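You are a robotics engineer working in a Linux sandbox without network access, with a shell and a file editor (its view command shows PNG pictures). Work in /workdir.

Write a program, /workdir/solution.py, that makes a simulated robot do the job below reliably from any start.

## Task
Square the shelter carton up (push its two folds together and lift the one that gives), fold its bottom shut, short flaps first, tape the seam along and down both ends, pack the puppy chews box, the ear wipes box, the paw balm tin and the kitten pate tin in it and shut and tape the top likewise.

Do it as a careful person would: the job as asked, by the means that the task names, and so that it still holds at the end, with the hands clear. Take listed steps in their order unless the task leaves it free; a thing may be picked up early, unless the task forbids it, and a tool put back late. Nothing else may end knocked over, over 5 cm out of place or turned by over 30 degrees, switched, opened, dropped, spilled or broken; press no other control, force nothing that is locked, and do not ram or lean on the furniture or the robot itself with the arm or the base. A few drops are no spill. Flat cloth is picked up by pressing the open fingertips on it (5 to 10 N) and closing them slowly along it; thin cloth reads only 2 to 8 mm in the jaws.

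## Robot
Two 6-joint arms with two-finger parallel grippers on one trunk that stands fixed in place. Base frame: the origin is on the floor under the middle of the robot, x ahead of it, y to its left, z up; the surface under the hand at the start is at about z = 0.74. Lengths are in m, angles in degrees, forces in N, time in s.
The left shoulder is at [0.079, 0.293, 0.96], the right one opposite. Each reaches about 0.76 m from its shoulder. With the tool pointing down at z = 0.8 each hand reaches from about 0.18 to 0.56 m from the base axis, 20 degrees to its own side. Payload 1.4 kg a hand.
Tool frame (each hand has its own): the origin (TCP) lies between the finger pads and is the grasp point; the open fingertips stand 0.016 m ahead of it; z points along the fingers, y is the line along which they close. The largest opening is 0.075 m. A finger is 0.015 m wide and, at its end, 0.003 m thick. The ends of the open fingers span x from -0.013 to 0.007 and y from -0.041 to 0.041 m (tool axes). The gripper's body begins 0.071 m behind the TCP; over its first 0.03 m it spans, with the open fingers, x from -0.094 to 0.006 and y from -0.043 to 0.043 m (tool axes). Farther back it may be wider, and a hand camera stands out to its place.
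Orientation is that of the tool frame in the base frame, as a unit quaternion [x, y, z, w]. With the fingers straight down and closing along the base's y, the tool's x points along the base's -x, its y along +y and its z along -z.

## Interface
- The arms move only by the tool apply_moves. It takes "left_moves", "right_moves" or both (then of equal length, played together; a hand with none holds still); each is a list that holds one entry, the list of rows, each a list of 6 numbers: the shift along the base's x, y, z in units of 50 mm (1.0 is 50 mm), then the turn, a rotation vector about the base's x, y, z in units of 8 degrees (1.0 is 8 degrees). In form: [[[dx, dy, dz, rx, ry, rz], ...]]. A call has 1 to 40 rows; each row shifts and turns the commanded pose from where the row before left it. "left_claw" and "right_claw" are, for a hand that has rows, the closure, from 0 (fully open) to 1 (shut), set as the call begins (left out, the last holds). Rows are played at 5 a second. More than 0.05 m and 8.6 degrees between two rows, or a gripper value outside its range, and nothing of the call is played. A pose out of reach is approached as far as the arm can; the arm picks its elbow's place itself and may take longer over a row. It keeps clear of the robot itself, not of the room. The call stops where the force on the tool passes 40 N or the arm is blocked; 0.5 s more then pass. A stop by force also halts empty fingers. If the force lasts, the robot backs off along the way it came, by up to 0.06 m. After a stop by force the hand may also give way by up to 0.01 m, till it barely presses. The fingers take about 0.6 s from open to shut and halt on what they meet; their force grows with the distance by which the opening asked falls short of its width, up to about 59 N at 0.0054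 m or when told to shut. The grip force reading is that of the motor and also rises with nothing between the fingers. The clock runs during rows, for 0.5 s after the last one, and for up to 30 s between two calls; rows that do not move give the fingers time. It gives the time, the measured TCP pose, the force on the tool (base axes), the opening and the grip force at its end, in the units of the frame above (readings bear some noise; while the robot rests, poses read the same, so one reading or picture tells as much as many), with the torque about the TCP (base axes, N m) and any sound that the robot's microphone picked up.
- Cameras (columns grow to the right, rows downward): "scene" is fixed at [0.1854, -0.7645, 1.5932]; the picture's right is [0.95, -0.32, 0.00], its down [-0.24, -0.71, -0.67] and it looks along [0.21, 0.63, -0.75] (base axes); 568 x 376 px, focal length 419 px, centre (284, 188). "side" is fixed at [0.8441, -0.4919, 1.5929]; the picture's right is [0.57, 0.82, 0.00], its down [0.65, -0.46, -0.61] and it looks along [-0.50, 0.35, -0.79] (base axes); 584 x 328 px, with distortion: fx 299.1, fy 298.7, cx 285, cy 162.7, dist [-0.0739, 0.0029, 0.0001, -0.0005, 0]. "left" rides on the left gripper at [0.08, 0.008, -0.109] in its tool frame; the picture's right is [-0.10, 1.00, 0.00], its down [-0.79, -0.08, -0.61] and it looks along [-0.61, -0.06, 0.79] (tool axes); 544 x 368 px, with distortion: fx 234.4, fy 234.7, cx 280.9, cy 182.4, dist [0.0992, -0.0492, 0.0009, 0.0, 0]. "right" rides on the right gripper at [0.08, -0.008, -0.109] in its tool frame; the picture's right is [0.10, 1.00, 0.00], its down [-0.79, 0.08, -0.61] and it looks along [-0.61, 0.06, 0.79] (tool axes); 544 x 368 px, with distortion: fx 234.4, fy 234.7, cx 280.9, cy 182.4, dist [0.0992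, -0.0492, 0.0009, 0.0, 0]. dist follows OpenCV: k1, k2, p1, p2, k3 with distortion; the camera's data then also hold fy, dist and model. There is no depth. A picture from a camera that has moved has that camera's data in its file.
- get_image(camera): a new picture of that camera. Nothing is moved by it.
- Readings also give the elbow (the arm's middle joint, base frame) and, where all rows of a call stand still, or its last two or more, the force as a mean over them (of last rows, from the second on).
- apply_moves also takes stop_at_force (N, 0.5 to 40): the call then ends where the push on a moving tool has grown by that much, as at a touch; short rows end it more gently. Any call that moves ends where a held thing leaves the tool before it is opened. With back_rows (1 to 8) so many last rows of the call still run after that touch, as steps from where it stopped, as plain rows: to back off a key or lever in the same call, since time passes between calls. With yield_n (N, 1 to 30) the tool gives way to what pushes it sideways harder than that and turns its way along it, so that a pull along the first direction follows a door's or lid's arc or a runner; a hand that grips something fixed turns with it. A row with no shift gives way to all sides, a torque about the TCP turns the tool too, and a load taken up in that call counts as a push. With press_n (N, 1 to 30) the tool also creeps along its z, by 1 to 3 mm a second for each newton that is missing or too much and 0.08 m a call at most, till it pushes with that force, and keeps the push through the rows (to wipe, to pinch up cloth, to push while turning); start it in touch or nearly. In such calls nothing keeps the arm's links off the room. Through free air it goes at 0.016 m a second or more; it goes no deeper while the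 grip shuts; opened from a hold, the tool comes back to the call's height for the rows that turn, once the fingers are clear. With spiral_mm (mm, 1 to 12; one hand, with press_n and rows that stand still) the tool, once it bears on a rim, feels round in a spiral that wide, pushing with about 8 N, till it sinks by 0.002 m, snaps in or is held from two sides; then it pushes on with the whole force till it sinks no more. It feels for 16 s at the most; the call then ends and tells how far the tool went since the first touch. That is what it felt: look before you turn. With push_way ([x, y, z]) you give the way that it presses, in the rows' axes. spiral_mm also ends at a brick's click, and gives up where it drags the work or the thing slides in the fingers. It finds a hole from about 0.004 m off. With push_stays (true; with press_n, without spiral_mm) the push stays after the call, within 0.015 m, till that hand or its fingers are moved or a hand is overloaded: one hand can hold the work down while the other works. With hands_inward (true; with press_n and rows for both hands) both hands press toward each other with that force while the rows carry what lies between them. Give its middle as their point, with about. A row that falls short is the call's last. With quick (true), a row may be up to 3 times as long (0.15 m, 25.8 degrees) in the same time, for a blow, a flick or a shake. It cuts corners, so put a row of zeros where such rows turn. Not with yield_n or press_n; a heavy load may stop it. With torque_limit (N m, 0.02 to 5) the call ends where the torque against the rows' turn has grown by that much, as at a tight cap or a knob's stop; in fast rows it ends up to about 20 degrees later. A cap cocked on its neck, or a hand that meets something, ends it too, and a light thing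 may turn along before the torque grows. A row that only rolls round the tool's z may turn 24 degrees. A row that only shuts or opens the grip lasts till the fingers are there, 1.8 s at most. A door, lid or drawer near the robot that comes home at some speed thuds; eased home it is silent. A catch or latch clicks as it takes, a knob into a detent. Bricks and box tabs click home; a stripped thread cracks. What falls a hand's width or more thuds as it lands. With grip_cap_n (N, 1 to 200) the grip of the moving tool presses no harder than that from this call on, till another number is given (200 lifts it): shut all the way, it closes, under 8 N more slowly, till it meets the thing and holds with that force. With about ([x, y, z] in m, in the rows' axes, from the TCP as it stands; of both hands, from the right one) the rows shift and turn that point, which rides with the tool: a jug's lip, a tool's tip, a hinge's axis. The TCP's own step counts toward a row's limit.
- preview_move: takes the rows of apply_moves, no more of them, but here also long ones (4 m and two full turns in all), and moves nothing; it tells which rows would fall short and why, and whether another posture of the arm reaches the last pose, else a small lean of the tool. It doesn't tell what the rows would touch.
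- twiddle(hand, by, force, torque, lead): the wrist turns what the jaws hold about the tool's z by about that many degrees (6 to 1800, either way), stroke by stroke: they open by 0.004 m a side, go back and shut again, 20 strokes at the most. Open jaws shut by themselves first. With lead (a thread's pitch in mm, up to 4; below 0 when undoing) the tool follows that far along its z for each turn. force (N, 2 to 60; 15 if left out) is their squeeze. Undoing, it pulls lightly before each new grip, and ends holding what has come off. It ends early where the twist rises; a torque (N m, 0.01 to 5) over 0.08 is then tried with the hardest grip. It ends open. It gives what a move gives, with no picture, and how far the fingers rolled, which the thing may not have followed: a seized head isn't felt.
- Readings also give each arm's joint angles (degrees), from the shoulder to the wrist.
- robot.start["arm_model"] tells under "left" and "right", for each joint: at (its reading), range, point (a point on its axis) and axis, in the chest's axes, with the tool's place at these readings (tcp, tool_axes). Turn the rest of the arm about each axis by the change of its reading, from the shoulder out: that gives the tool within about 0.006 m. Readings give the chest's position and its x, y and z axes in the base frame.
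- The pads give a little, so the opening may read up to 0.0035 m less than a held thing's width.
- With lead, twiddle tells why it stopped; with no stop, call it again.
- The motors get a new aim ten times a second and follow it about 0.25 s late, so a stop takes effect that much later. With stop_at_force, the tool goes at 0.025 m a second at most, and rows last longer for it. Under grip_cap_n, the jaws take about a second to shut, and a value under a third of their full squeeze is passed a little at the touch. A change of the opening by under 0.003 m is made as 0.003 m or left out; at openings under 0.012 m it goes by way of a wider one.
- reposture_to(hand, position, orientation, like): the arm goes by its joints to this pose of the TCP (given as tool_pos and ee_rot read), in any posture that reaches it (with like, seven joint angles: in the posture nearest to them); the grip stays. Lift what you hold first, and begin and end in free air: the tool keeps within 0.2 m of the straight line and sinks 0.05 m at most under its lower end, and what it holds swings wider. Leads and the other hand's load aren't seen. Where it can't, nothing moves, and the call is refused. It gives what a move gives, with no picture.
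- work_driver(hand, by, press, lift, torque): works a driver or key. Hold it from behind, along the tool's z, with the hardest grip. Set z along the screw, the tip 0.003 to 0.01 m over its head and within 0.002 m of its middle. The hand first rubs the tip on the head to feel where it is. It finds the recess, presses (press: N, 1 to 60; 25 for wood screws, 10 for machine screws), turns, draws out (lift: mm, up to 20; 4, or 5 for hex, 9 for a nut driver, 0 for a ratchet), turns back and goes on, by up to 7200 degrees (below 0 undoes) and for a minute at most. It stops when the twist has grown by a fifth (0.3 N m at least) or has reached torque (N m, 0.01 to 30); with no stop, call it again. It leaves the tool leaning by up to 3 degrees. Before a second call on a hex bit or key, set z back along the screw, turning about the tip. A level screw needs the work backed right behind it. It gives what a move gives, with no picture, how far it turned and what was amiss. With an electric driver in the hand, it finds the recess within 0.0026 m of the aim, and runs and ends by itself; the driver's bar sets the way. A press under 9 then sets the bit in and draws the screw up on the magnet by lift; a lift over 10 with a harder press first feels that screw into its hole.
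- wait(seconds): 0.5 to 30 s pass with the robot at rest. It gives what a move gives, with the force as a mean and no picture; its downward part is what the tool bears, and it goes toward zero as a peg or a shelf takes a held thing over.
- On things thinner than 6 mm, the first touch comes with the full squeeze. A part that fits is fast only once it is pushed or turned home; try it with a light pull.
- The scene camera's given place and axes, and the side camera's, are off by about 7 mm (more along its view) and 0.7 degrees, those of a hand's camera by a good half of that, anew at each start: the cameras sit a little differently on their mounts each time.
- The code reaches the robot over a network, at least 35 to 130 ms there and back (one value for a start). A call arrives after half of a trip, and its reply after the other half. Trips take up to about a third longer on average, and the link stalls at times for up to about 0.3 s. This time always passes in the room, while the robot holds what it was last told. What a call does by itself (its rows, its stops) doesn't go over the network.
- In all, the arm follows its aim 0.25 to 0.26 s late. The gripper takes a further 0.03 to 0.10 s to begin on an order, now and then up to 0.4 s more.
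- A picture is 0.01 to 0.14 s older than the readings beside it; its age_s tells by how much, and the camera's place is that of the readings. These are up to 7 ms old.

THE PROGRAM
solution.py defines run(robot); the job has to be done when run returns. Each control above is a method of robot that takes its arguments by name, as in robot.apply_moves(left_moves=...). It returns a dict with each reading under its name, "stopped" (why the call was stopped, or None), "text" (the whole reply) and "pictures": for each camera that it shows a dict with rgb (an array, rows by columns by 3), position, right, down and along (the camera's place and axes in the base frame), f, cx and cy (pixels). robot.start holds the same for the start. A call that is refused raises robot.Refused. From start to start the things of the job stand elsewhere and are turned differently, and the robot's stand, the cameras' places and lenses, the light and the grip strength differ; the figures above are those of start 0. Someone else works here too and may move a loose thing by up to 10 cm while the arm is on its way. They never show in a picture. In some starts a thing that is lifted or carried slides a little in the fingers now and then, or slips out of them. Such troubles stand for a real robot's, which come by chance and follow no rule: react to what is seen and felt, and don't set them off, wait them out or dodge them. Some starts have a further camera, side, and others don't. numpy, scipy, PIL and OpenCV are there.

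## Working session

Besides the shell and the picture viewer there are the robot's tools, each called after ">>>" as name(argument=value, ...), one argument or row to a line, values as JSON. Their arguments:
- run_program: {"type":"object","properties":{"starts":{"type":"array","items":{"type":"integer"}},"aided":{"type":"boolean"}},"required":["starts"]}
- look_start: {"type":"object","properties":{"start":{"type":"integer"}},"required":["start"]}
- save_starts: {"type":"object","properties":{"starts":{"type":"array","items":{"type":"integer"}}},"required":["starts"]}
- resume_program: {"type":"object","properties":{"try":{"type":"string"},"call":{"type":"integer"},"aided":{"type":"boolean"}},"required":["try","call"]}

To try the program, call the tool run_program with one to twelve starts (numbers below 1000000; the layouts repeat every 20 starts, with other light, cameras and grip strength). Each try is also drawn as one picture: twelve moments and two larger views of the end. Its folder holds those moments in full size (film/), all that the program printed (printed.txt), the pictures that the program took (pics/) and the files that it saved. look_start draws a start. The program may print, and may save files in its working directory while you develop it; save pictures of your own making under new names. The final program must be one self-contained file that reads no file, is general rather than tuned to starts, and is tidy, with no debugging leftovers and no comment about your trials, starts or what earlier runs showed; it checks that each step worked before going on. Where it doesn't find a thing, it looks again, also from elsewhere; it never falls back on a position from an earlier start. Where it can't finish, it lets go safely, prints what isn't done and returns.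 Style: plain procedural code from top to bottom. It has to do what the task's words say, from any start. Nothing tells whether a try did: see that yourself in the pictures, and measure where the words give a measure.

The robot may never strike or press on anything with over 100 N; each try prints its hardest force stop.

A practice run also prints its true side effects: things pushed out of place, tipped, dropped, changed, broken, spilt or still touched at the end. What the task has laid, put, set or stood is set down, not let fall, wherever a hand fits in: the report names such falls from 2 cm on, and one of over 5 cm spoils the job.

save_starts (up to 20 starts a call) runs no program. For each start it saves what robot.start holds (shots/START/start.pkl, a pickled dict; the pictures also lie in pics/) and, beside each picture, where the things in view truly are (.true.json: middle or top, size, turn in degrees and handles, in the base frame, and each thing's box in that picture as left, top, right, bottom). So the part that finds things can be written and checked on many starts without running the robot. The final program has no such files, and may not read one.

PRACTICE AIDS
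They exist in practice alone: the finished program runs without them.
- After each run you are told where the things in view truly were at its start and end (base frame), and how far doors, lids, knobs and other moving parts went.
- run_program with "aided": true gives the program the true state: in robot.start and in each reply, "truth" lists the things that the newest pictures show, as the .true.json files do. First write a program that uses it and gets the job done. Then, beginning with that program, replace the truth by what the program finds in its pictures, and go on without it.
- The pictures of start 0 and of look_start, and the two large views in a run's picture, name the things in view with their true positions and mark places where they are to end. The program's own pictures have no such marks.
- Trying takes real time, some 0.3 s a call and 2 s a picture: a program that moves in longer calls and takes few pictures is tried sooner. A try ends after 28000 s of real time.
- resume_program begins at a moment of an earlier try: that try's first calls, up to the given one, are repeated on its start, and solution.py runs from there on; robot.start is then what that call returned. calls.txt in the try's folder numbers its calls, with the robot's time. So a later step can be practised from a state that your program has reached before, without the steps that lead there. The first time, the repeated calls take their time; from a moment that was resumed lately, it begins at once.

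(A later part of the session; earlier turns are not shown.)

```bash
cd /workdir && for p in "608 366" "621 386"; do set -- $p; echo == $1; ls runs/107_start$1; grep -n -E "^ *(3[5-9][0-9]) " runs/107_start$1/log.txt | awk -v c=$2 -F'[: ]+' '{ if ($2>=c-4 && $2<=c+4) print }' | cut -c1-260; done
```

```text
== 608
calls.txt
film
film.png
log.txt
pics
printed.txt
s000_left.pkl
s000_left.png
s000_right.pkl
s000_right.png
s000_scene.pkl
s000_scene.png
s000_side.pkl
s000_side.png
s004_left.pkl
s004_left.png
s006_left.pkl
s006_left.png
s008_left.pkl
s008_left.png
s010_left.pkl
s010_left.png
s012_left.pkl
s012_left.png
s014_left.pkl
s014_left.png
s016_left.pkl
s016_left.png
s018_left.pkl
s018_left.png
s022_right.pkl
s022_right.png
s024_right.pkl
s024_right.png
s026_right.pkl
s026_right.png
s028_right.pkl
s028_right.png
s030_right.pkl
s030_right.png
s032_right.pkl
s032_right.png
s034_right.pkl
s034_right.png
s036_right.pkl
s036_right.png
s038_scene.pkl
s038_scene.png
s039_side.pkl
s039_side.png
s041_left.pkl
s041_left.png
s043_left.pkl
s043_left.png
s045_left.pkl
s045_left.png
s047_right.pkl
s047_right.png
s058_right.pkl
s058_right.png
s067_right.pkl
s067_right.png
s069_left.pkl
s069_left.png
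s070_scene.pkl
s070_scene.png
s075_scene.pkl
s075_scene.png
s080_right.pkl
s080_right.png
s082_left.pkl
s082_left.png
s083_scene.pkl
s083_scene.png
s086_scene.pkl
s086_scene.png
s103_left.pkl
s103_left.png
s105_right.pkl
s105_right.png
s106_scene.pkl
s106_scene.png
s109_scene.pkl
s109_scene.png
s125_left.pkl
s125_left.png
s127_right.pkl
s127_right.png
s128_scene.pkl
s128_scene.png
s131_scene.pkl
s131_scene.png
s136_left.pkl
s136_left.png
s138_right.pkl
s138_right.png
s139_scene.pkl
s139_scene.png
s142_scene.pkl
s142_scene.png
s148_left.pkl
s148_left.png
s150_right.pkl
s150_right.png
s151_scene.pkl
s151_scene.png
s154_scene.pkl
s154_scene.png
s168_left.pkl
s168_left.png
s170_right.pkl
s170_right.png
s171_scene.pkl
s171_scene.png
s173_right.pkl
s173_right.png
s180_scene.pkl
s180_scene.png
s182_left.pkl
s182_left.png
s184_left.pkl
s184_left.png
s226_right.pkl
s226_right.png
s228_left.pkl
s228_left.png
s229_scene.pkl
s229_scene.png
s231_right.pkl
s231_right.png
s235_scene.pkl
s235_scene.png
s249_left.pkl
s249_left.png
s251_right.pkl
s251_right.png
s252_scene.pkl
s252_scene.png
s255_scene.pkl
s255_scene.png
s271_left.pkl
s271_left.png
s273_right.pkl
s273_right.png
s274_scene.pkl
s274_scene.png
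s277_scene.pkl
s277_scene.png
s293_left.pkl
s293_left.png
s295_right.pkl
s295_right.png
s296_scene.pkl
s296_scene.png
s299_right.pkl
s299_right.png
s302_left.pkl
s302_left.png
s308_right.pkl
s308_right.png
s310_right.pkl
s310_right.png
s318_scene.pkl
s318_scene.png
s320_right.pkl
s320_right.png
s330_right.pkl
s330_right.png
s332_right.pkl
s332_right.png
s336_scene.pkl
s336_scene.png
s350_left.pkl
s350_left.png
s352_right.pkl
s352_right.png
s353_scene.pkl
s353_scene.png
s356_left.pkl
s356_left.png
s357_scene.pkl
s357_scene.png
s360_right.pkl
s360_right.png
s371_right.pkl
s371_right.png
s374_right.pkl
s374_right.png
s377_right.pkl
s377_right.png
s378_scene.pkl
s378_scene.png
s381_right.pkl
s381_right.png
s383_left.pkl
s383_left.png
s384_scene.pkl
s384_scene.png
s388_right.pkl
s388_right.png
s391_right.pkl
s391_right.png
s392_scene.pkl
s392_scene.png
s395_right.pkl
s395_right.png
s405_right.pkl
s405_right.png
s407_right.pkl
s407_right.png
s410_left.pkl
s410_left.png
s411_scene.pkl
s411_scene.png
s414_right.pkl
s414_right.png
s424_right.pkl
s424_right.png
s429_scene.pkl
s429_scene.png
s436_right.pkl
s436_right.png
s438_left.pkl
s438_left.png
s439_scene.pkl
s439_scene.png
s442_scene.pkl
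s442_scene.png
s448_right.pkl
s448_right.png
s450_left.pkl
s450_left.png
s451_scene.pkl
s451_scene.png
s454_scene.pkl
s454_scene.png
s468_left.pkl
s468_left.png
s470_right.pkl
s470_right.png
s471_scene.pkl
s471_scene.png
s473_right.pkl
s473_right.png
s480_scene.pkl
s480_scene.png
s482_left.pkl
s482_left.png
s484_left.pkl
s484_left.png
s524_right.pkl
s524_right.png
s526_left.pkl
s526_left.png
s527_scene.pkl
s527_scene.png
s529_right.pkl
s529_right.png
s531_right.pkl
s531_right.png
s541_right.pkl
s541_right.png
solution.py
states.pkl
sum.txt
trace.pkl
368:362 pick |r 353,171,754 F0,-1,1 w44
369:363 pick |r 352,170,796 F-1,-2,-1
370:   363 pick wipes right 116,-24,0 True
371:364 travel |r 341,-227,947 F1,1,0
373:365 lower_in |r 380,-231,808 F0,0,1 | C 344,-185,792 y1 p90 r-0 s89 b90,90,90,90 t1,1,-1,-1
374:366 lower_in |r 385,-234,778 F0,0,-1 | C 344,-186,792 y1 p90 r-0 s89 b90,90,90,90 t1,1,-1,-2
376:367 release |r 385,-233,778 F-1,1,1 w53 | C 344,-186,792 y1 p90 r0 s89 b90,90,90,90 t1,1,-1,-2
377:368 lower_in |r 344,-221,948 F0,-1,0
378:369 travel |r 350,-210,973 F-2,0,0 w75
379:370 travel |r 353,-212,974 F0,0,-1
== 621
calls.txt
film
film.png
log.txt
pics
printed.txt
s000_left.pkl
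s000_left.png
s000_right.pkl
s000_right.png
s000_scene.pkl
s000_scene.png
s000_side.pkl
s000_side.png
s004_left.pkl
s004_left.png
s006_left.pkl
s006_left.png
s008_left.pkl
s008_left.png
s010_left.pkl
s010_left.png
s012_left.pkl
s012_left.png
s014_left.pkl
s014_left.png
s016_left.pkl
s016_left.png
s018_left.pkl
s018_left.png
s022_right.pkl
s022_right.png
s024_right.pkl
s024_right.png
s026_right.pkl
s026_right.png
s028_right.pkl
s028_right.png
s030_right.pkl
s030_right.png
s032_right.pkl
s032_right.png
s034_right.pkl
s034_right.png
s036_right.pkl
s036_right.png
s038_scene.pkl
s038_scene.png
s039_side.pkl
s039_side.png
s041_left.pkl
s041_left.png
s043_left.pkl
s043_left.png
s045_left.pkl
s045_left.png
s047_right.pkl
s047_right.png
s058_left.pkl
s058_left.png
s065_right.pkl
s065_right.png
s067_right.pkl
s067_right.png
s069_right.pkl
s069_right.png
s079_left.pkl
s079_left.png
s088_left.pkl
s088_left.png
s090_right.pkl
s090_right.png
s091_scene.pkl
s091_scene.png
s096_scene.pkl
s096_scene.png
s101_right.pkl
s101_right.png
s103_left.pkl
s103_left.png
s104_scene.pkl
s104_scene.png
s107_scene.pkl
s107_scene.png
s124_left.pkl
s124_left.png
s126_right.pkl
s126_right.png
s127_scene.pkl
s127_scene.png
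s130_scene.pkl
s130_scene.png
s146_left.pkl
s146_left.png
s148_right.pkl
s148_right.png
s149_scene.pkl
s149_scene.png
s152_scene.pkl
s152_scene.png
s157_right.pkl
s157_right.png
s159_left.pkl
s159_left.png
s160_scene.pkl
s160_scene.png
s163_scene.pkl
s163_scene.png
s169_right.pkl
s169_right.png
s171_left.pkl
s171_left.png
s172_scene.pkl
s172_scene.png
s175_scene.pkl
s175_scene.png
s189_left.pkl
s189_left.png
s191_right.pkl
s191_right.png
s192_scene.pkl
s192_scene.png
s194_right.pkl
s194_right.png
s201_scene.pkl
s201_scene.png
s203_left.pkl
s203_left.png
s205_left.pkl
s205_left.png
s251_right.pkl
s251_right.png
s253_left.pkl
s253_left.png
s254_scene.pkl
s254_scene.png
s256_right.pkl
s256_right.png
s260_scene.pkl
s260_scene.png
s276_right.pkl
s276_right.png
s278_left.pkl
s278_left.png
s279_scene.pkl
s279_scene.png
s282_scene.pkl
s282_scene.png
s298_right.pkl
s298_right.png
s300_left.pkl
s300_left.png
s301_scene.pkl
s301_scene.png
s304_right.pkl
s304_right.png
s306_right.pkl
s306_right.png
s308_right.pkl
s308_right.png
s316_scene.pkl
s316_scene.png
s318_right.pkl
s318_right.png
s328_right.pkl
s328_right.png
s330_right.pkl
s330_right.png
s333_left.pkl
s333_left.png
s335_left.pkl
s335_left.png
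s343_scene.pkl
s343_scene.png
s345_left.pkl
s345_left.png
s347_right.pkl
s347_right.png
s348_scene.pkl
s348_scene.png
s351_right.pkl
s351_right.png
s356_scene.pkl
s356_scene.png
s370_right.pkl
s370_right.png
s372_left.pkl
s372_left.png
s373_scene.pkl
s373_scene.png
s376_left.pkl
s376_left.png
s377_scene.pkl
s377_scene.png
s380_right.pkl
s380_right.png
s391_right.pkl
s391_right.png
s394_right.pkl
s394_right.png
s398_left.pkl
s398_left.png
s399_scene.pkl
s399_scene.png
s401_left.pkl
s401_left.png
s404_right.pkl
s404_right.png
s405_scene.pkl
s405_scene.png
s409_right.pkl
s409_right.png
s413_left.pkl
s413_left.png
s414_scene.pkl
s414_scene.png
s418_right.pkl
s418_right.png
s428_right.pkl
s428_right.png
s430_right.pkl
s430_right.png
s432_right.pkl
s432_right.png
s433_scene.pkl
s433_scene.png
s435_right.pkl
s435_right.png
s445_right.pkl
s445_right.png
s450_scene.pkl
s450_scene.png
s457_left.pkl
s457_left.png
s459_right.pkl
s459_right.png
s460_scene.pkl
s460_scene.png
s463_scene.pkl
s463_scene.png
s469_left.pkl
s469_left.png
s471_right.pkl
s471_right.png
s472_scene.pkl
s472_scene.png
s475_scene.pkl
s475_scene.png
s489_left.pkl
s489_left.png
s491_right.pkl
s491_right.png
s492_scene.pkl
s492_scene.png
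s494_right.pkl
s494_right.png
s501_scene.pkl
s501_scene.png
s503_left.pkl
s503_left.png
s505_left.pkl
s505_left.png
s547_right.pkl
s547_right.png
s549_left.pkl
s549_left.png
s550_scene.pkl
s550_scene.png
s552_right.pkl
s552_right.png
s554_right.pkl
s554_right.png
s564_right.pkl
s564_right.png
solution.py
states.pkl
sum.txt
trace.pkl
394:382 pick |r 403,60,757 F1,1,2 w44
395:383 pick |r 402,60,800 F-1,-2,-1
396:   383 pick wipes right 43,-24,0 True
397:384 travel |r 382,-197,950 F0,0,0 | C 382,-144,792 y-0 p90 r-0 s89 b90,90,90,90 t1,1,2,0
400:385 lower_in |r 422,-198,809 F0,1,0 | C 379,-157,792 y2 p90 r-0 s89 b90,90,90,90 t1,1,1,-1
401:386 lower_in |r 426,-201,780 F1,-1,3 | C 379,-157,792 y2 p90 r0 s89 b90,90,90,90 t1,1,1,-3
403:387 release |r 426,-201,780 F-1,1,-1 w53 | C 379,-157,792 y3 p90 r-0 s89 b90,90,90,90 t1,1,1,-3
404:388 lower_in |r 390,-201,954 F0,0,0 | C 379,-157,792 y3 p90 r0 s89 b90,90,90,90 t1,1,1,-2
405:389 travel |r 393,-184,978 F-1,0,-1 w75
406:390 travel |r 386,-184,975 F0,0,1
```

```bash
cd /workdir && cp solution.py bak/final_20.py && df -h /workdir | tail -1
```

```text
/dev/vda        252G   15G   67G  18% /
```

>>> run_program(
  starts=[700,701,702,703,704,705,706,707,708,709,710,711],
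)

```text
start 700: the program ran to its end; ended at 1030 s after 489 calls; force stops 0; side effects: none; picture: runs/108_start700/film.png
truly, at the start (base frame, m): shelter carton middle [0.374, -0.13, 0.742], turned -113.0 degrees; puppy chews box middle [0.456, 0.196, 0.757], turned 136.0 degrees; shelter carton inside top [0.333, -0.112, 0.818], turned -113.0 degrees; ear wipes box middle [0.305, 0.231, 0.753], turned 132.0 degrees; paw balm tin middle [0.321, 0.087, 0.755], turned -167.0 degrees; kitten pate tin middle [0.426, 0.066, 0.757], turned 38.0 degrees; shelter carton left bottom flap middle [0.31, -0.064, 0.748], turned to 0.0 degrees (shut 90.0, open 0.0); shelter carton front bottom flap middle [0.293, -0.095, 0.742], turned to 0.0 degrees (shut 90.0, open 0.0); shelter carton left wall middle [0.388, -0.098, 0.748], turned to 2.0 degrees (shut 90.0, open 0.0); shelter carton back bottom flap middle [0.234, -0.233, 0.751], turned to 0.0 degrees (shut 90.0, open 0.0); shelter carton back wall middle [0.315, -0.268, 0.751], turned to 178.0 degrees (shut 90.0, open 0.0); shelter carton left top flap middle [0.466, -0.131, 0.748], turned to 0.0 degrees (shut 90.0, open 0.0); shelter carton right bottom flap middle [0.224, -0.267, 0.744], turned to -0.0 degrees (shut 90.0, open 0.0); shelter carton front top flap middle [0.456, -0.165, 0.742], turned to 0.0 degrees (shut 90.0, open 0.0); shelter carton right wall middle [0.302, -0.3, 0.744], turned to 2.0 degrees (shut 90.0, open 0.0); treat tube middle [0.293, 0.377, 0.781], turned -88.0 degrees
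truly, at the end (base frame, m): shelter carton middle [0.469, -0.137, 0.792], turned -52.0 degrees; puppy chews box middle [0.41, -0.118, 0.764], turned 32.0 degrees; shelter carton inside top [0.409, -0.184, 0.748], turned -52.0 degrees; ear wipes box middle [0.466, -0.183, 0.76], turned 37.0 degrees; paw balm tin middle [0.363, -0.173, 0.762], turned 162.0 degrees; kitten pate tin middle [0.409, -0.214, 0.763], turned -108.0 degrees; shelter carton left top flap middle [0.363, -0.127, 0.839], turned to 90.6 degrees (shut 90.0, open 0.0); shelter carton left wall middle [0.339, -0.097, 0.792], turned to 89.6 degrees (shut 90.0, open 0.0); shelter carton back top flap middle [0.379, -0.209, 0.843], turned to 90.3 degrees (shut 90.0, open 0.0); shelter carton front top flap middle [0.439, -0.161, 0.843], turned to 90.4 degrees (shut 90.0, open 0.0); shelter carton left bottom flap middle [0.363, -0.127, 0.745], turned to 89.7 degrees (shut 90.0, open 0.0); shelter carton back wall middle [0.349, -0.233, 0.792], turned to 90.4 degrees (shut 90.0, open 0.0); shelter carton right top flap middle [0.455, -0.243, 0.839], turned to 90.9 degrees (shut 90.0, open 0.0); shelter carton back bottom flap middle [0.379, -0.209, 0.742], turned to 90.0 degrees (shut 90.0, open 0.0); shelter carton front bottom flap middle [0.439, -0.161, 0.742], turned to 90.0 degrees (shut 90.0, open 0.0); shelter carton right wall middle [0.478, -0.273, 0.792], turned to 89.6 degrees (shut 90.0, open 0.0)
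truly, parts that move: shelter carton left bottom flap turns from 90 (shut) to 0 (open) degrees: 0 at the start, 0 to 154.5 on the way, 89.7 at the end; shelter carton front bottom flap turns from 90 (shut) to 0 (open) degrees: 0 at the start, 0 to 90.4 on the way, 90 at the end; shelter carton left wall turns from 90 (shut) to 0 (open) degrees: 2 at the start, 2 to 135 on the way, 89.6 at the end; shelter carton back bottom flap turns from 90 (shut) to 0 (open) degrees: 0 at the start, 0 to 90.3 on the way, 90 at the end; shelter carton back wall turns from 90 (shut) to 0 (open) degrees: 178 at the start, 45 to 178 on the way, 90.4 at the end; shelter carton left top flap turns from 90 (shut) to 0 (open) degrees: 0 at the start, -2.3 to 138.6 on the way, 90.6 at the end; shelter carton right bottom flap turns from 90 (shut) to 0 (open) degrees: -0 at the start, -0 to 153.5 on the way, 89.8 at the end; shelter carton front top flap turns from 90 (shut) to 0 (open) degrees: 0 at the start, -2.5 to 90.4 on the way, 90.4 at the end

start 701: the program ran to its end; ended at 1214 s after 534 calls; force stops 0; side effects: none; picture: runs/108_start701/film.png
truly, at the start (base frame, m): shelter carton middle [0.35, -0.124, 0.742], turned -125.0 degrees; puppy chews box middle [0.606, -0.095, 0.757], turned 137.0 degrees; shelter carton inside top [0.313, -0.099, 0.818], turned -125.0 degrees; ear wipes box middle [0.547, 0.02, 0.753], turned -105.0 degrees; paw balm tin middle [0.468, 0.097, 0.755], turned 69.0 degrees; kitten pate tin middle [0.505, -0.274, 0.757], turned 88.0 degrees; shelter carton back wall middle [0.264, -0.247, 0.751], turned to 178.0 degrees (shut 90.0, open 0.0); shelter carton back top flap middle [0.337, -0.298, 0.751], turned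 to 0.0 degrees (shut 90.0, open 0.0); shelter carton back bottom flap middle [0.191, -0.196, 0.751], turned to 0.0 degrees (shut 90.0, open 0.0); shelter carton front top flap middle [0.423, -0.175, 0.742], turned to 0.0 degrees (shut 90.0, open 0.0); shelter carton left wall middle [0.37, -0.095, 0.748], turned to 2.0 degrees (shut 90.0, open 0.0); shelter carton left top flap middle [0.44, -0.144, 0.748], turned to 0.0 degrees (shut 90.0, open 0.0); shelter carton front bottom flap middle [0.277, -0.073, 0.742], turned to 0.0 degrees (shut 90.0, open 0.0); shelter carton left bottom flap middle [0.3, -0.047, 0.748], turned to 0.0 degrees (shut 90.0, open 0.0); wiring chart middle [0.607, -0.393, 0.873], turned 50.0 degrees; red tape gun middle [0.135, -0.513, 0.769], turned -19.0 degrees
truly, at the end (base frame, m): shelter carton middle [0.432, -0.118, 0.792], turned -55.0 degrees; puppy chews box middle [0.381, -0.113, 0.764], turned -143.0 degrees; shelter carton inside top [0.369, -0.162, 0.748], turned -55.0 degrees; ear wipes box middle [0.438, -0.182, 0.76], turned -146.0 degrees; paw balm tin middle [0.326, -0.152, 0.762], turned 167.0 degrees; kitten pate tin middle [0.365, -0.192, 0.763], turned 43.0 degrees; shelter carton left top flap middle [0.327, -0.101, 0.839], turned to 90.0 degrees (shut 90.0, open 0.0); shelter carton left wall middle [0.305, -0.07, 0.792], turned to 89.7 degrees (shut 90.0, open 0.0); shelter carton back top flap middle [0.337, -0.184, 0.843], turned to 90.3 degrees (shut 90.0, open 0.0); shelter carton front top flap middle [0.401, -0.14, 0.843], turned to 90.3 degrees (shut 90.0, open 0.0); shelter carton left bottom flap middle [0.327, -0.101, 0.745], turned to 89.7 degrees (shut 90.0, open 0.0); shelter carton back wall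 middle [0.306, -0.206, 0.792], turned to 90.3 degrees (shut 90.0, open 0.0); shelter carton back bottom flap middle [0.337, -0.184, 0.742], turned to 90.0 degrees (shut 90.0, open 0.0); shelter carton front bottom flap middle [0.401, -0.14, 0.742], turned to 90.0 degrees (shut 90.0, open 0.0); leaflet middle [0.379, -0.662, 0.873], turned -130.0 degrees; red tape gun middle [0.129, -0.522, 0.769], turned -19.0 degrees
truly, parts that move: shelter carton back wall turns from 90 (shut) to 0 (open) degrees: 178 at the start, 45 to 178 on the way, 90.3 at the end; shelter carton back top flap turns from 90 (shut) to 0 (open) degrees: 0 at the start, -0.5 to 90.3 on the way, 90.3 at the end; shelter carton back bottom flap turns from 90 (shut) to 0 (open) degrees: 0 at the start, 0 to 90.4 on the way, 90 at the end; shelter carton front top flap turns from 90 (shut) to 0 (open) degrees: 0 at the start, -0.5 to 90.3 on the way, 90.3 at the end; shelter carton left wall turns from 90 (shut) to 0 (open) degrees: 2 at the start, 2 to 135 on the way, 89.7 at the end; shelter carton left top flap turns from 90 (shut) to 0 (open) degrees: 0 at the start, -1.3 to 138.6 on the way, 90 at the end; shelter carton front bottom flap turns from 90 (shut) to 0 (open) degrees: 0 at the start, 0 to 90.4 on the way, 90 at the end; shelter carton left bottom flap turns from 90 (shut) to 0 (open) degrees: 0 at the start, 0 to 155 on the way, 89.7 at the end

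start 702: the program ran to its end; ended at 1265 s after 592 calls; force stops 0; side effects: none; picture: runs/108_start702/film.png
truly, at the start (base frame, m): puppy chews box middle [0.38, 0.032, 0.757], turned 7.0 degrees; shelter carton inside top [0.331, -0.174, 0.818], turned -109.0 degrees; ear wipes box middle [0.297, 0.158, 0.753], turned -58.0 degrees; paw balm tin middle [0.252, 0.057, 0.755], turned 100.0 degrees; kitten pate tin middle [0.497, 0.043, 0.757], turned 0.0 degrees; keeper cap middle [0.306, 0.428, 0.749], turned -99.0 degrees; shelter carton back wall middle [0.323, -0.33, 0.751], turned to 178.0 degrees (shut 90.0, open 0.0); spinner base middle [0.447, 0.528, 0.756], turned -92.0 degrees; shelter carton back bottom flap middle [0.239, -0.301, 0.751], turned to 0.0 degrees (shut 90.0, open 0.0); shelter carton back top flap middle [0.407, -0.36, 0.751], turned to 0.0 degrees (shut 90.0, open 0.0); shelter carton left wall middle [0.385, -0.156, 0.748], turned to 2.0 degrees (shut 90.0, open 0.0); shelter carton front bottom flap middle [0.289, -0.159, 0.742], turned to 0.0 degrees (shut 90.0, open 0.0); shelter carton front top flap middle [0.457, -0.219, 0.742], turned to 0.0 degrees (shut 90.0, open 0.0); shelter carton left bottom flap middle [0.305, -0.128, 0.748], turned to 0.0 degrees (shut 90.0, open 0.0); shelter carton left top flap middle [0.465, -0.184, 0.748], turned to 0.0 degrees (shut 90.0, open 0.0); treat tube middle [0.387, 0.28, 0.781], turned -86.0 degrees
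truly, at the end (base frame, m): shelter carton middle [0.447, -0.14, 0.792], turned -56.0 degrees; puppy chews box middle [0.39, -0.115, 0.764], turned 30.0 degrees; ear wipes box middle [0.442, -0.193, 0.76], turned -145.0 degrees; shelter carton left top flap middle [0.342, -0.122, 0.839], turned to 90.0 degrees (shut 90.0, open 0.0); shelter carton left wall middle [0.32, -0.091, 0.792], turned to 89.5 degrees (shut 90.0, open 0.0); shelter carton back top flap middle [0.352, -0.206, 0.843], turned to 90.3 degrees (shut 90.0, open 0.0); shelter carton front top flap middle [0.415, -0.161, 0.843], turned to 90.3 degrees (shut 90.0, open 0.0); shelter carton back wall middle [0.32, -0.227, 0.792], turned to 90.5 degrees (shut 90.0, open 0.0); shelter carton right top flap middle [0.425, -0.244, 0.839], turned to 90.1 degrees (shut 90.0, open 0.0); red tape gun middle [0.335, -0.538, 0.769], turned -1.0 degrees; shelter carton right wall middle [0.446, -0.276, 0.792], turned to 89.5 degrees (shut 90.0, open 0.0); treat tube middle [0.277, 0.289, 0.781], turned -89.0 degrees; treat tube middle [0.387, 0.28, 0.781], turned -86.0 degrees; wiring chart middle [0.647, -0.144, 0.873], turned 88.0 degrees; treat tube middle [0.496, 0.256, 0.781], turned -100.0 degrees
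truly, parts that move: shelter carton back wall turns from 90 (shut) to 0 (open) degrees: 178 at the start, 45 to 178 on the way, 90.5 at the end; shelter carton back bottom flap turns from 90 (shut) to 0 (open) degrees: 0 at the start, -1.5 to 90.3 on the way, 90.1 at the end; shelter carton back top flap turns from 90 (shut) to 0 (open) degrees: 0 at the start, -0.2 to 90.3 on the way, 90.3 at the end; shelter carton left wall turns from 90 (shut) to 0 (open) degrees: 2 at the start, 2 to 135 on the way, 89.5 at the end; shelter carton front bottom flap turns from 90 (shut) to 0 (open) degrees: 0 at the start, -1.5 to 90.4 on the way, 90.1 at the end; shelter carton front top flap turns from 90 (shut) to 0 (open) degrees: 0 at the start, 0 to 90.4 on the way, 90.3 at the end; shelter carton left bottom flap turns from 90 (shut) to 0 (open) degrees: 0 at the start, 0 to 155.7 on the way, 89.8 at the end; shelter carton left top flap turns from 90 (shut) to 0 (open) degrees: 0 at the start, 0 to 138.7 on the way, 90 at the end

start 703: the program ran to its end; ended at 1085 s after 499 calls; force stops 0; side effects: none; picture: runs/108_start703/film.png
truly, at the start (base frame, m): shelter carton middle [0.4, -0.167, 0.742], turned -94.0 degrees; puppy chews box middle [0.404, 0.138, 0.757], turned -15.0 degrees; shelter carton inside top [0.356, -0.164, 0.818], turned -94.0 degrees; ear wipes box middle [0.523, -0.012, 0.753], turned -94.0 degrees; paw balm tin middle [0.52, 0.178, 0.755], turned -80.0 degrees; kitten pate tin middle [0.309, 0.133, 0.757], turned 27.0 degrees; shelter carton front bottom flap middle [0.312, -0.161, 0.742], turned to 0.0 degrees (shut 90.0, open 0.0); shelter carton left bottom flap middle [0.318, -0.126, 0.748],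 turned to 0.0 degrees (shut 90.0, open 0.0); shelter carton left wall middle [0.402, -0.132, 0.748], turned to 2.0 degrees (shut 90.0, open 0.0); shelter carton back bottom flap middle [0.302, -0.311, 0.751], turned to 0.0 degrees (shut 90.0, open 0.0); shelter carton back wall middle [0.391, -0.316, 0.751], turned to 178.0 degrees (shut 90.0, open 0.0); shelter carton right bottom flap middle [0.304, -0.346, 0.744], turned to -0.0 degrees (shut 90.0, open 0.0); shelter carton front top flap middle [0.489, -0.173, 0.742], turned to 0.0 degrees (shut 90.0, open 0.0); shelter carton right wall middle [0.388, -0.352, 0.744], turned to 2.0 degrees (shut 90.0, open 0.0); shelter carton left top flap middle [0.487, -0.137, 0.748], turned to 0.0 degrees (shut 90.0, open 0.0); keeper cap middle [0.368, 0.447, 0.749], turned -101.0 degrees
truly, at the end (base frame, m): shelter carton middle [0.472, -0.132, 0.792], turned -52.0 degrees; puppy chews box middle [0.413, -0.11, 0.764], turned 35.0 degrees; ear wipes box middle [0.463, -0.176, 0.759], turned -142.0 degrees; paw balm tin middle [0.367, -0.165, 0.762], turned 171.0 degrees; kitten pate tin middle [0.415, -0.213, 0.763], turned -154.0 degrees; shelter carton left top flap middle [0.366, -0.121, 0.839], turned to 90.8 degrees (shut 90.0, open 0.0); shelter carton left wall middle [0.343, -0.091, 0.792], turned to 89.8 degrees (shut 90.0, open 0.0); shelter carton back top flap middle [0.381, -0.203, 0.843], turned to 90.4 degrees (shut 90.0, open 0.0); shelter carton front top flap middle [0.442, -0.156, 0.843], turned to 90.3 degrees (shut 90.0, open 0.0); shelter carton left bottom flap middle [0.366, -0.121, 0.745], turned to 89.7 degrees (shut 90.0, open 0.0); shelter carton back wall middle [0.351, -0.227, 0.792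], turned to 90.2 degrees (shut 90.0, open 0.0); shelter carton right top flap middle [0.456, -0.238, 0.838], turned to 91.2 degrees (shut 90.0, open 0.0); shelter carton back bottom flap middle [0.381, -0.203, 0.742], turned to 90.0 degrees (shut 90.0, open 0.0); shelter carton front bottom flap middle [0.442, -0.156, 0.742], turned to 90.0 degrees (shut 90.0, open 0.0); shelter carton right bottom flap middle [0.456, -0.238, 0.745], turned to 89.7 degrees (shut 90.0, open 0.0); shelter carton right wall middle [0.48, -0.268, 0.792], turned to 89.8 degrees (shut 90.0, open 0.0)
truly, parts that move: shelter carton front bottom flap turns from 90 (shut) to 0 (open) degrees: 0 at the start, -1.5 to 90.5 on the way, 90 at the end; shelter carton left bottom flap turns from 90 (shut) to 0 (open) degrees: 0 at the start, 0 to 156 on the way, 89.7 at the end; shelter carton left wall turns from 90 (shut) to 0 (open) degrees: 2 at the start, 2 to 135 on the way, 89.8 at the end; shelter carton back bottom flap turns from 90 (shut) to 0 (open) degrees: 0 at the start, -1.5 to 90.4 on the way, 90 at the end; shelter carton back wall turns from 90 (shut) to 0 (open) degrees: 178 at the start, 45 to 178 on the way, 90.2 at the end; shelter carton right bottom flap turns from 90 (shut) to 0 (open) degrees: -0 at the start, -0 to 157.8 on the way, 89.7 at the end; shelter carton front top flap turns from 90 (shut) to 0 (open) degrees: 0 at the start, -0.3 to 90.3 on the way, 90.3 at the end; shelter carton right wall turns from 90 (shut) to 0 (open) degrees: 2 at the start, 2 to 135 on the way, 89.8 at the end

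start 704: the program ran to its end; ended at 1095 s after 497 calls; force stops 0; side effects: none; picture: runs/108_start704/film.png
truly, at the start (base frame, m): puppy chews box middle [0.358, -0.02, 0.757], turned -55.0 degrees; shelter carton inside top [0.388, -0.208, 0.818], turned -103.0 degrees; ear wipes box middle [0.491, 0.192, 0.753], turned 89.0 degrees; paw balm tin middle [0.407, 0.088, 0.755], turned -6.0 degrees; kitten pate tin middle [0.484, 0.015, 0.757], turned 65.0 degrees; keeper cap middle [0.429, 0.429, 0.749], turned -103.0 degrees; treat tube middle [0.391, 0.292, 0.781], turned -93.0 degrees; shelter carton front bottom flap middle [0.345, -0.198, 0.742], turned to 0.0 degrees (shut 90.0, open 0.0); treat tube middle [0.5, 0.276, 0.781], turned -90.0 degrees; shelter carton left bottom flap middle [0.357, -0.165, 0.748], turned to 0.0 degrees (shut 90.0, open 0.0); spinner base middle [0.576, 0.519, 0.756], turned -96.0 degrees; shelter carton back bottom flap middle [0.311, -0.344, 0.751], turned to 0.0 degrees (shut 90.0, open 0.0); shelter carton left wall middle [0.44, -0.184, 0.748], turned to 2.0 degrees (shut 90.0, open 0.0); shelter carton back wall middle [0.397, -0.364, 0.751], turned to 178.0 degrees (shut 90.0, open 0.0); shelter carton right bottom flap middle [0.306, -0.379, 0.744], turned to -0.0 degrees (shut 90.0, open 0.0); shelter carton right wall middle [0.389, -0.399, 0.744], turned to 2.0 degrees (shut 90.0, open 0.0)
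truly, at the end (base frame, m): shelter carton middle [0.474, -0.137, 0.792], turned -53.0 degrees; puppy chews box middle [0.415, -0.115, 0.764], turned 32.0 degrees; shelter carton inside top [0.412, -0.183, 0.748], turned -53.0 degrees; ear wipes box middle [0.472, -0.185, 0.76], turned -139.0 degrees; paw balm tin middle [0.369, -0.169, 0.762], turned 105.0 degrees; kitten pate tin middle [0.414, -0.21, 0.763], turned 143.0 degrees; shelter carton left top flap middle [0.369, -0.124, 0.839], turned to 90.4 degrees (shut 90.0, open 0.0); shelter carton left wall middle [0.346, -0.094, 0.792], turned to 89.2 degrees (shut 90.0, open 0.0); shelter carton back top flap middle [0.382, -0.207, 0.843], turned to 90.4 degrees (shut 90.0, open 0.0); shelter carton front top flap middle [0.443, -0.159, 0.843], turned to 90.3 degrees (shut 90.0, open 0.0); shelter carton left bottom flap middle [0.369, -0.124, 0.745], turned to 89.7 degrees (shut 90.0, open 0.0); shelter carton back wall middle [0.352, -0.23, 0.792], turned to 90.8 degrees (shut 90.0, open 0.0); shelter carton back bottom flap middle [0.382, -0.207, 0.742], turned to 90.0 degrees (shut 90.0, open 0.0); red tape gun middle [0.409, -0.58, 0.769], turned -7.0 degrees; treat tube middle [0.391, 0.292, 0.781], turned -93.0 degrees; treat tube middle [0.5, 0.276, 0.781], turned -90.0 degrees
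truly, parts that move: shelter carton front bottom flap turns from 90 (shut) to 0 (open) degrees: 0 at the start, -0.6 to 90.4 on the way, 90.1 at the end; shelter carton left bottom flap turns from 90 (shut) to 0 (open) degrees: 0 at the start, 0 to 155.2 on the way, 89.7 at the end; shelter carton back bottom flap turns from 90 (shut) to 0 (open) degrees: 0 at the start, -0.9 to 90.3 on the way, 90 at the end; shelter carton left wall turns from 90 (shut) to 0 (open) degrees: 2 at the start, 2 to 135 on the way, 89.2 at the end; shelter carton back wall turns from 90 (shut) to 0 (open) degrees: 178 at the start, 45 to 178 on the way, 90.8 at the end; shelter carton right bottom flap turns from 90 (shut) to 0 (open) degrees: -0 at the start, -0 to 154.2 on the way, 89.7 at the end; shelter carton right wall turns from 90 (shut) to 0 (open) degrees: 2 at the start, 2 to 135 on the way, 89.2 at the end; shelter carton left top flap turns from 90 (shut) to 0 (open) degrees: 0 at the start, -3.1 to 138.6 on the way, 90.4 at the end

start 705: the program ran to its end; ended at 1043 s after 488 calls; force stops 0; side effects: none; picture: runs/108_start705/film.png
truly, at the start (base frame, m): shelter carton middle [0.391, -0.176, 0.742], turned -95.0 degrees; puppy chews box middle [0.329, 0.032, 0.757], turned 178.0 degrees; shelter carton inside top [0.347, -0.172, 0.818], turned -95.0 degrees; ear wipes box middle [0.45, 0.142, 0.753], turned -89.0 degrees; paw balm tin middle [0.562, 0.003, 0.755], turned 87.0 degrees; kitten pate tin middle [0.532, 0.102, 0.757], turned 172.0 degrees; shelter carton back wall middle [0.378, -0.326, 0.751], turned to 178.0 degrees (shut 90.0, open 0.0); shelter carton back bottom flap middle [0.29, -0.318, 0.751], turned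 to 0.0 degrees (shut 90.0, open 0.0); shelter carton back top flap middle [0.467, -0.333, 0.751], turned to 0.0 degrees (shut 90.0, open 0.0); shelter carton front bottom flap middle [0.303, -0.169, 0.742], turned to 0.0 degrees (shut 90.0, open 0.0); shelter carton left wall middle [0.394, -0.141, 0.748], turned to 2.0 degrees (shut 90.0, open 0.0); shelter carton left bottom flap middle [0.31, -0.134, 0.748], turned to 0.0 degrees (shut 90.0, open 0.0); shelter carton front top flap middle [0.48, -0.184, 0.742], turned to 0.0 degrees (shut 90.0, open 0.0); shelter carton left top flap middle [0.479, -0.149, 0.748], turned to 0.0 degrees (shut 90.0, open 0.0); treat tube middle [0.337, 0.3, 0.781], turned -92.0 degrees; keeper cap middle [0.372, 0.438, 0.749], turned -102.0 degrees
truly, at the end (base frame, m): shelter carton middle [0.474, -0.137, 0.792], turned -53.0 degrees; puppy chews box middle [0.419, -0.118, 0.764], turned 35.0 degrees; shelter carton inside top [0.413, -0.183, 0.748], turned -53.0 degrees; ear wipes box middle [0.473, -0.193, 0.76], turned -145.0 degrees; paw balm tin middle [0.369, -0.166, 0.762], turned 117.0 degrees; shelter carton left top flap middle [0.369, -0.124, 0.839], turned to 90.0 degrees (shut 90.0, open 0.0); shelter carton left wall middle [0.346, -0.094, 0.792], turned to 89.8 degrees (shut 90.0, open 0.0); shelter carton back top flap middle [0.382, -0.207, 0.843], turned to 90.3 degrees (shut 90.0, open 0.0); shelter carton front top flap middle [0.444, -0.16, 0.843], turned to 90.3 degrees (shut 90.0, open 0.0); shelter carton left bottom flap middle [0.369, -0.124, 0.745], turned to 89.7 degrees (shut 90.0, open 0.0); shelter carton back wall middle [0.352, -0.23, 0.792], turned to 90.2 degrees (shut 90.0, open 0.0);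 shelter carton back bottom flap middle [0.382, -0.207, 0.742], turned to 90.0 degrees (shut 90.0, open 0.0); shelter carton front bottom flap middle [0.444, -0.16, 0.742], turned to 90.0 degrees (shut 90.0, open 0.0); shelter carton right wall middle [0.48, -0.273, 0.792], turned to 89.8 degrees (shut 90.0, open 0.0); red tape gun middle [0.379, -0.582, 0.769], turned 1.0 degrees; treat tube middle [0.337, 0.3, 0.781], turned -92.0 degrees
truly, parts that move: shelter carton back wall turns from 90 (shut) to 0 (open) degrees: 178 at the start, 45 to 178 on the way, 90.2 at the end; shelter carton back bottom flap turns from 90 (shut) to 0 (open) degrees: 0 at the start, -0.4 to 90.3 on the way, 90 at the end; shelter carton back top flap turns from 90 (shut) to 0 (open) degrees: 0 at the start, -0.4 to 90.3 on the way, 90.3 at the end; shelter carton front bottom flap turns from 90 (shut) to 0 (open) degrees: 0 at the start, 0 to 90.3 on the way, 90 at the end; shelter carton left wall turns from 90 (shut) to 0 (open) degrees: 2 at the start, 2 to 135 on the way, 89.8 at the end; shelter carton left bottom flap turns from 90 (shut) to 0 (open) degrees: 0 at the start, 0 to 155.2 on the way, 89.7 at the end; shelter carton front top flap turns from 90 (shut) to 0 (open) degrees: 0 at the start, -1.3 to 90.3 on the way, 90.3 at the end; shelter carton left top flap turns from 90 (shut) to 0 (open) degrees: 0 at the start, -3.2 to 138.6 on the way, 90 at the end

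start 706: the program ran to its end; ended at 1177 s after 533 calls; force stops 0; side effects: none; picture: runs/108_start706/film.png
truly, at the start (base frame, m): shelter carton middle [0.301, -0.112, 0.742], turned -93.0 degrees; puppy chews box middle [0.237, 0.051, 0.757], turned 89.0 degrees; shelter carton inside top [0.257, -0.11, 0.818], turned -93.0 degrees; ear wipes box middle [0.4, 0.222, 0.753], turned -54.0 degrees; paw balm tin middle [0.203, 0.237, 0.755], turned -23.0 degrees; kitten pate tin middle [0.334, 0.127, 0.757], turned 6.0 degrees; treat tube middle [0.355, 0.356, 0.781], turned -86.0 degrees; treat tube middle [0.464, 0.332, 0.781], turned -100.0 degrees; shelter carton left wall middle [0.303, -0.077, 0.748], turned to 2.0 degrees (shut 90.0, open 0.0); shelter carton left bottom flap middle [0.218, -0.073, 0.748], turned to 0.0 degrees (shut 90.0, open 0.0); shelter carton left top flap middle [0.388, -0.081, 0.748], turned to 0.0 degrees (shut 90.0, open 0.0); shelter carton front bottom flap middle [0.213, -0.108, 0.742], turned to 0.0 degrees (shut 90.0, open 0.0); shelter carton front top flap middle [0.39, -0.116, 0.742], turned to 0.0 degrees (shut 90.0, open 0.0); shelter carton back wall middle [0.294, -0.261, 0.751], turned to 178.0 degrees (shut 90.0, open 0.0); treat tube middle [0.246, 0.366, 0.781], turned -89.0 degrees; shelter carton back bottom flap middle [0.205, -0.257, 0.751], turned to 0.0 degrees (shut 90.0, open 0.0)
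truly, at the end (base frame, m): shelter carton middle [0.414, -0.171, 0.792], turned -62.0 degrees; puppy chews box middle [0.363, -0.155, 0.764], turned 33.0 degrees; shelter carton inside top [0.347, -0.208, 0.748], turned -62.0 degrees; ear wipes box middle [0.405, -0.229, 0.76], turned 28.0 degrees; paw balm tin middle [0.304, -0.188, 0.762], turned 99.0 degrees; kitten pate tin middle [0.345, -0.247, 0.764], turned -143.0 degrees; shelter carton left top flap middle [0.312, -0.143, 0.839], turned to 90.0 degrees (shut 90.0, open 0.0); shelter carton left wall middle [0.293, -0.11, 0.792], turned to 89.6 degrees (shut 90.0, open 0.0); shelter carton back top flap middle [0.313, -0.227, 0.843], turned to 90.3 degrees (shut 90.0, open 0.0); shelter carton front top flap middle [0.381, -0.189, 0.843], turned to 90.3 degrees (shut 90.0, open 0.0); shelter carton left bottom flap middle [0.312, -0.143, 0.745], turned to 89.7 degrees (shut 90.0, open 0.0); shelter carton back wall middle [0.28, -0.245, 0.792], turned to 90.4 degrees (shut 90.0, open 0.0); shelter carton back bottom flap middle [0.313, -0.227, 0.742], turned to 90.0 degrees (shut 90.0, open 0.0); shelter carton right wall middle [0.4, -0.306, 0.792], turned to 89.6 degrees (shut 90.0, open 0.0); red tape gun middle [0.322, -0.441, 0.769], turned 6.0 degrees; wiring chart middle [0.614, -0.069, 0.873], turned 87.0 degrees
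truly, parts that move: shelter carton left wall turns from 90 (shut) to 0 (open) degrees: 2 at the start, 2 to 135 on the way, 89.6 at the end; shelter carton left bottom flap turns from 90 (shut) to 0 (open) degrees: 0 at the start, 0 to 155.6 on the way, 89.7 at the end; shelter carton left top flap turns from 90 (shut) to 0 (open) degrees: 0 at the start, -1.3 to 138.7 on the way, 90 at the end; shelter carton front bottom flap turns from 90 (shut) to 0 (open) degrees: 0 at the start, 0 to 90.4 on the way, 90.1 at the end; shelter carton front top flap turns from 90 (shut) to 0 (open) degrees: 0 at the start, -1.4 to 90.3 on the way, 90.3 at the end; shelter carton back wall turns from 90 (shut) to 0 (open) degrees: 178 at the start, 45 to 178 on the way, 90.4 at the end; shelter carton back bottom flap turns from 90 (shut) to 0 (open) degrees: 0 at the start, 0 to 90.3 on the way, 90 at the end; shelter carton back top flap turns from 90 (shut) to 0 (open) degrees: 0 at the start, -0.3 to 90.4 on the way, 90.3 at the end

start 707: the program ran to its end; ended at 979 s after 459 calls; force stops 0; side effects: none; picture: runs/108_start707/film.png
truly, at the start (base frame, m): shelter carton middle [0.516, -0.138, 0.742], turned -97.0 degrees; puppy chews box middle [0.479, 0.075, 0.757], turned -114.0 degrees; shelter carton inside top [0.472, -0.133, 0.818], turned -97.0 degrees; ear wipes box middle [0.486, 0.164, 0.753], turned -105.0 degrees; paw balm tin middle [0.602, 0.156, 0.755], turned -83.0 degrees; kitten pate tin middle [0.584, 0.04, 0.757], turned 65.0 degrees; shelter carton front bottom flap middle [0.428, -0.128, 0.742], turned to 0.0 degrees (shut 90.0, open 0.0); shelter carton left bottom flap middle [0.436, -0.094, 0.748],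 turned to 0.0 degrees (shut 90.0, open 0.0); shelter carton back bottom flap middle [0.411, -0.277, 0.751], turned to 0.0 degrees (shut 90.0, open 0.0); shelter carton right bottom flap middle [0.411, -0.312, 0.744], turned to -0.0 degrees (shut 90.0, open 0.0); shelter carton left wall middle [0.52, -0.103, 0.748], turned to 2.0 degrees (shut 90.0, open 0.0); shelter carton back wall middle [0.499, -0.287, 0.751], turned to 178.0 degrees (shut 90.0, open 0.0); shelter carton right wall middle [0.495, -0.322, 0.744], turned to 2.0 degrees (shut 90.0, open 0.0); shelter carton left top flap middle [0.605, -0.113, 0.748], turned to 0.0 degrees (shut 90.0, open 0.0); shelter carton front top flap middle [0.605, -0.148, 0.742], turned to 0.0 degrees (shut 90.0, open 0.0); shelter carton back top flap middle [0.588, -0.297, 0.751], turned to 0.0 degrees (shut 90.0, open 0.0)
truly, at the end (base frame, m): shelter carton middle [0.508, -0.2, 0.792], turned -64.0 degrees; puppy chews box middle [0.457, -0.177, 0.764], turned 20.0 degrees; shelter carton inside top [0.439, -0.233, 0.748], turned -64.0 degrees; ear wipes box middle [0.496, -0.255, 0.76], turned -157.0 degrees; paw balm tin middle [0.402, -0.219, 0.762], turned 60.0 degrees; kitten pate tin middle [0.431, -0.271, 0.763], turned -115.0 degrees; shelter carton back top flap middle [0.372, -0.273, 0.881], turned to -0.4 degrees (shut 90.0, open 0.0); red tape gun middle [0.488, -0.599, 0.769], turned 27.0 degrees; shelter carton right top flap middle [0.471, -0.303, 0.841], turned to 87.3 degrees (shut 90.0, open 0.0); shelter carton back wall middle [0.372, -0.273, 0.792], turned to 92.6 degrees (shut 90.0, open 0.0); keeper cap middle [0.519, 0.486, 0.749], turned -100.0 degrees; treat tube middle [0.49, 0.347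, 0.781], turned -90.0 degrees; shelter carton right wall middle [0.489, -0.337, 0.792], turned to 87.4 degrees (shut 90.0, open 0.0)
truly, parts that move: shelter carton front bottom flap turns from 90 (shut) to 0 (open) degrees: 0 at the start, -1.5 to 90.3 on the way, 90.1 at the end; shelter carton left bottom flap turns from 90 (shut) to 0 (open) degrees: 0 at the start, 0 to 156.6 on the way, 89.8 at the end; shelter carton back bottom flap turns from 90 (shut) to 0 (open) degrees: 0 at the start, -1.3 to 90.3 on the way, 90.1 at the end; shelter carton right bottom flap turns from 90 (shut) to 0 (open) degrees: -0 at the start, -0 to 155.6 on the way, 89.8 at the end; shelter carton left wall turns from 90 (shut) to 0 (open) degrees: 2 at the start, 2 to 135 on the way, 87.4 at the end; shelter carton back wall turns from 90 (shut) to 0 (open) degrees: 178 at the start, 45 to 178 on the way, 92.6 at the end; shelter carton right wall turns from 90 (shut) to 0 (open) degrees: 2 at the start, 2 to 135 on the way, 87.4 at the end; shelter carton left top flap turns from 90 (shut) to 0 (open) degrees: 0 at the start, -0.1 to 138.8 on the way, 84.1 at the end
Stopped: the right hand was stopped on its way. Not done: fold the long top flaps, turn the seam toward the gun, tape the top, put the tape gun back.

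start 708: the program ran to its end; ended at 1192 s after 545 calls; force stops 0; side effects: none; picture: runs/108_start708/film.png
truly, at the start (base frame, m): shelter carton middle [0.333, -0.142, 0.742], turned -89.0 degrees; puppy chews box middle [0.199, 0.058, 0.757], turned 163.0 degrees; shelter carton inside top [0.288, -0.143, 0.818], turned -89.0 degrees; ear wipes box middle [0.359, 0.176, 0.753], turned 116.0 degrees; paw balm tin middle [0.311, 0.051, 0.755], turned -9.0 degrees; kitten pate tin middle [0.407, 0.045, 0.757], turned -16.0 degrees; shelter carton left wall middle [0.332, -0.107, 0.748], turned to 2.0 degrees (shut 90.0, open 0.0); shelter carton left bottom flap middle [0.247, -0.109, 0.748], turned to 0.0 degrees (shut 90.0, open 0.0); shelter carton front bottom flap middle [0.244, -0.144, 0.742], turned to 0.0 degrees (shut 90.0, open 0.0); shelter carton left top flap middle [0.417, -0.106, 0.748], turned to 0.0 degrees (shut 90.0, open 0.0); shelter carton back bottom flap middle [0.247, -0.294, 0.751], turned to 0.0 degrees (shut 90.0, open 0.0); shelter carton back wall middle [0.336, -0.292, 0.751], turned to 178.0 degrees (shut 90.0, open 0.0); shelter carton front top flap middle [0.422, -0.141, 0.742], turned to 0.0 degrees (shut 90.0, open 0.0); treat tube middle [0.322, 0.353, 0.781], turned -82.0 degrees; shelter carton right bottom flap middle [0.251, -0.329, 0.744], turned to -0.0 degrees (shut 90.0, open 0.0); treat tube middle [0.432, 0.336, 0.781], turned -96.0 degrees
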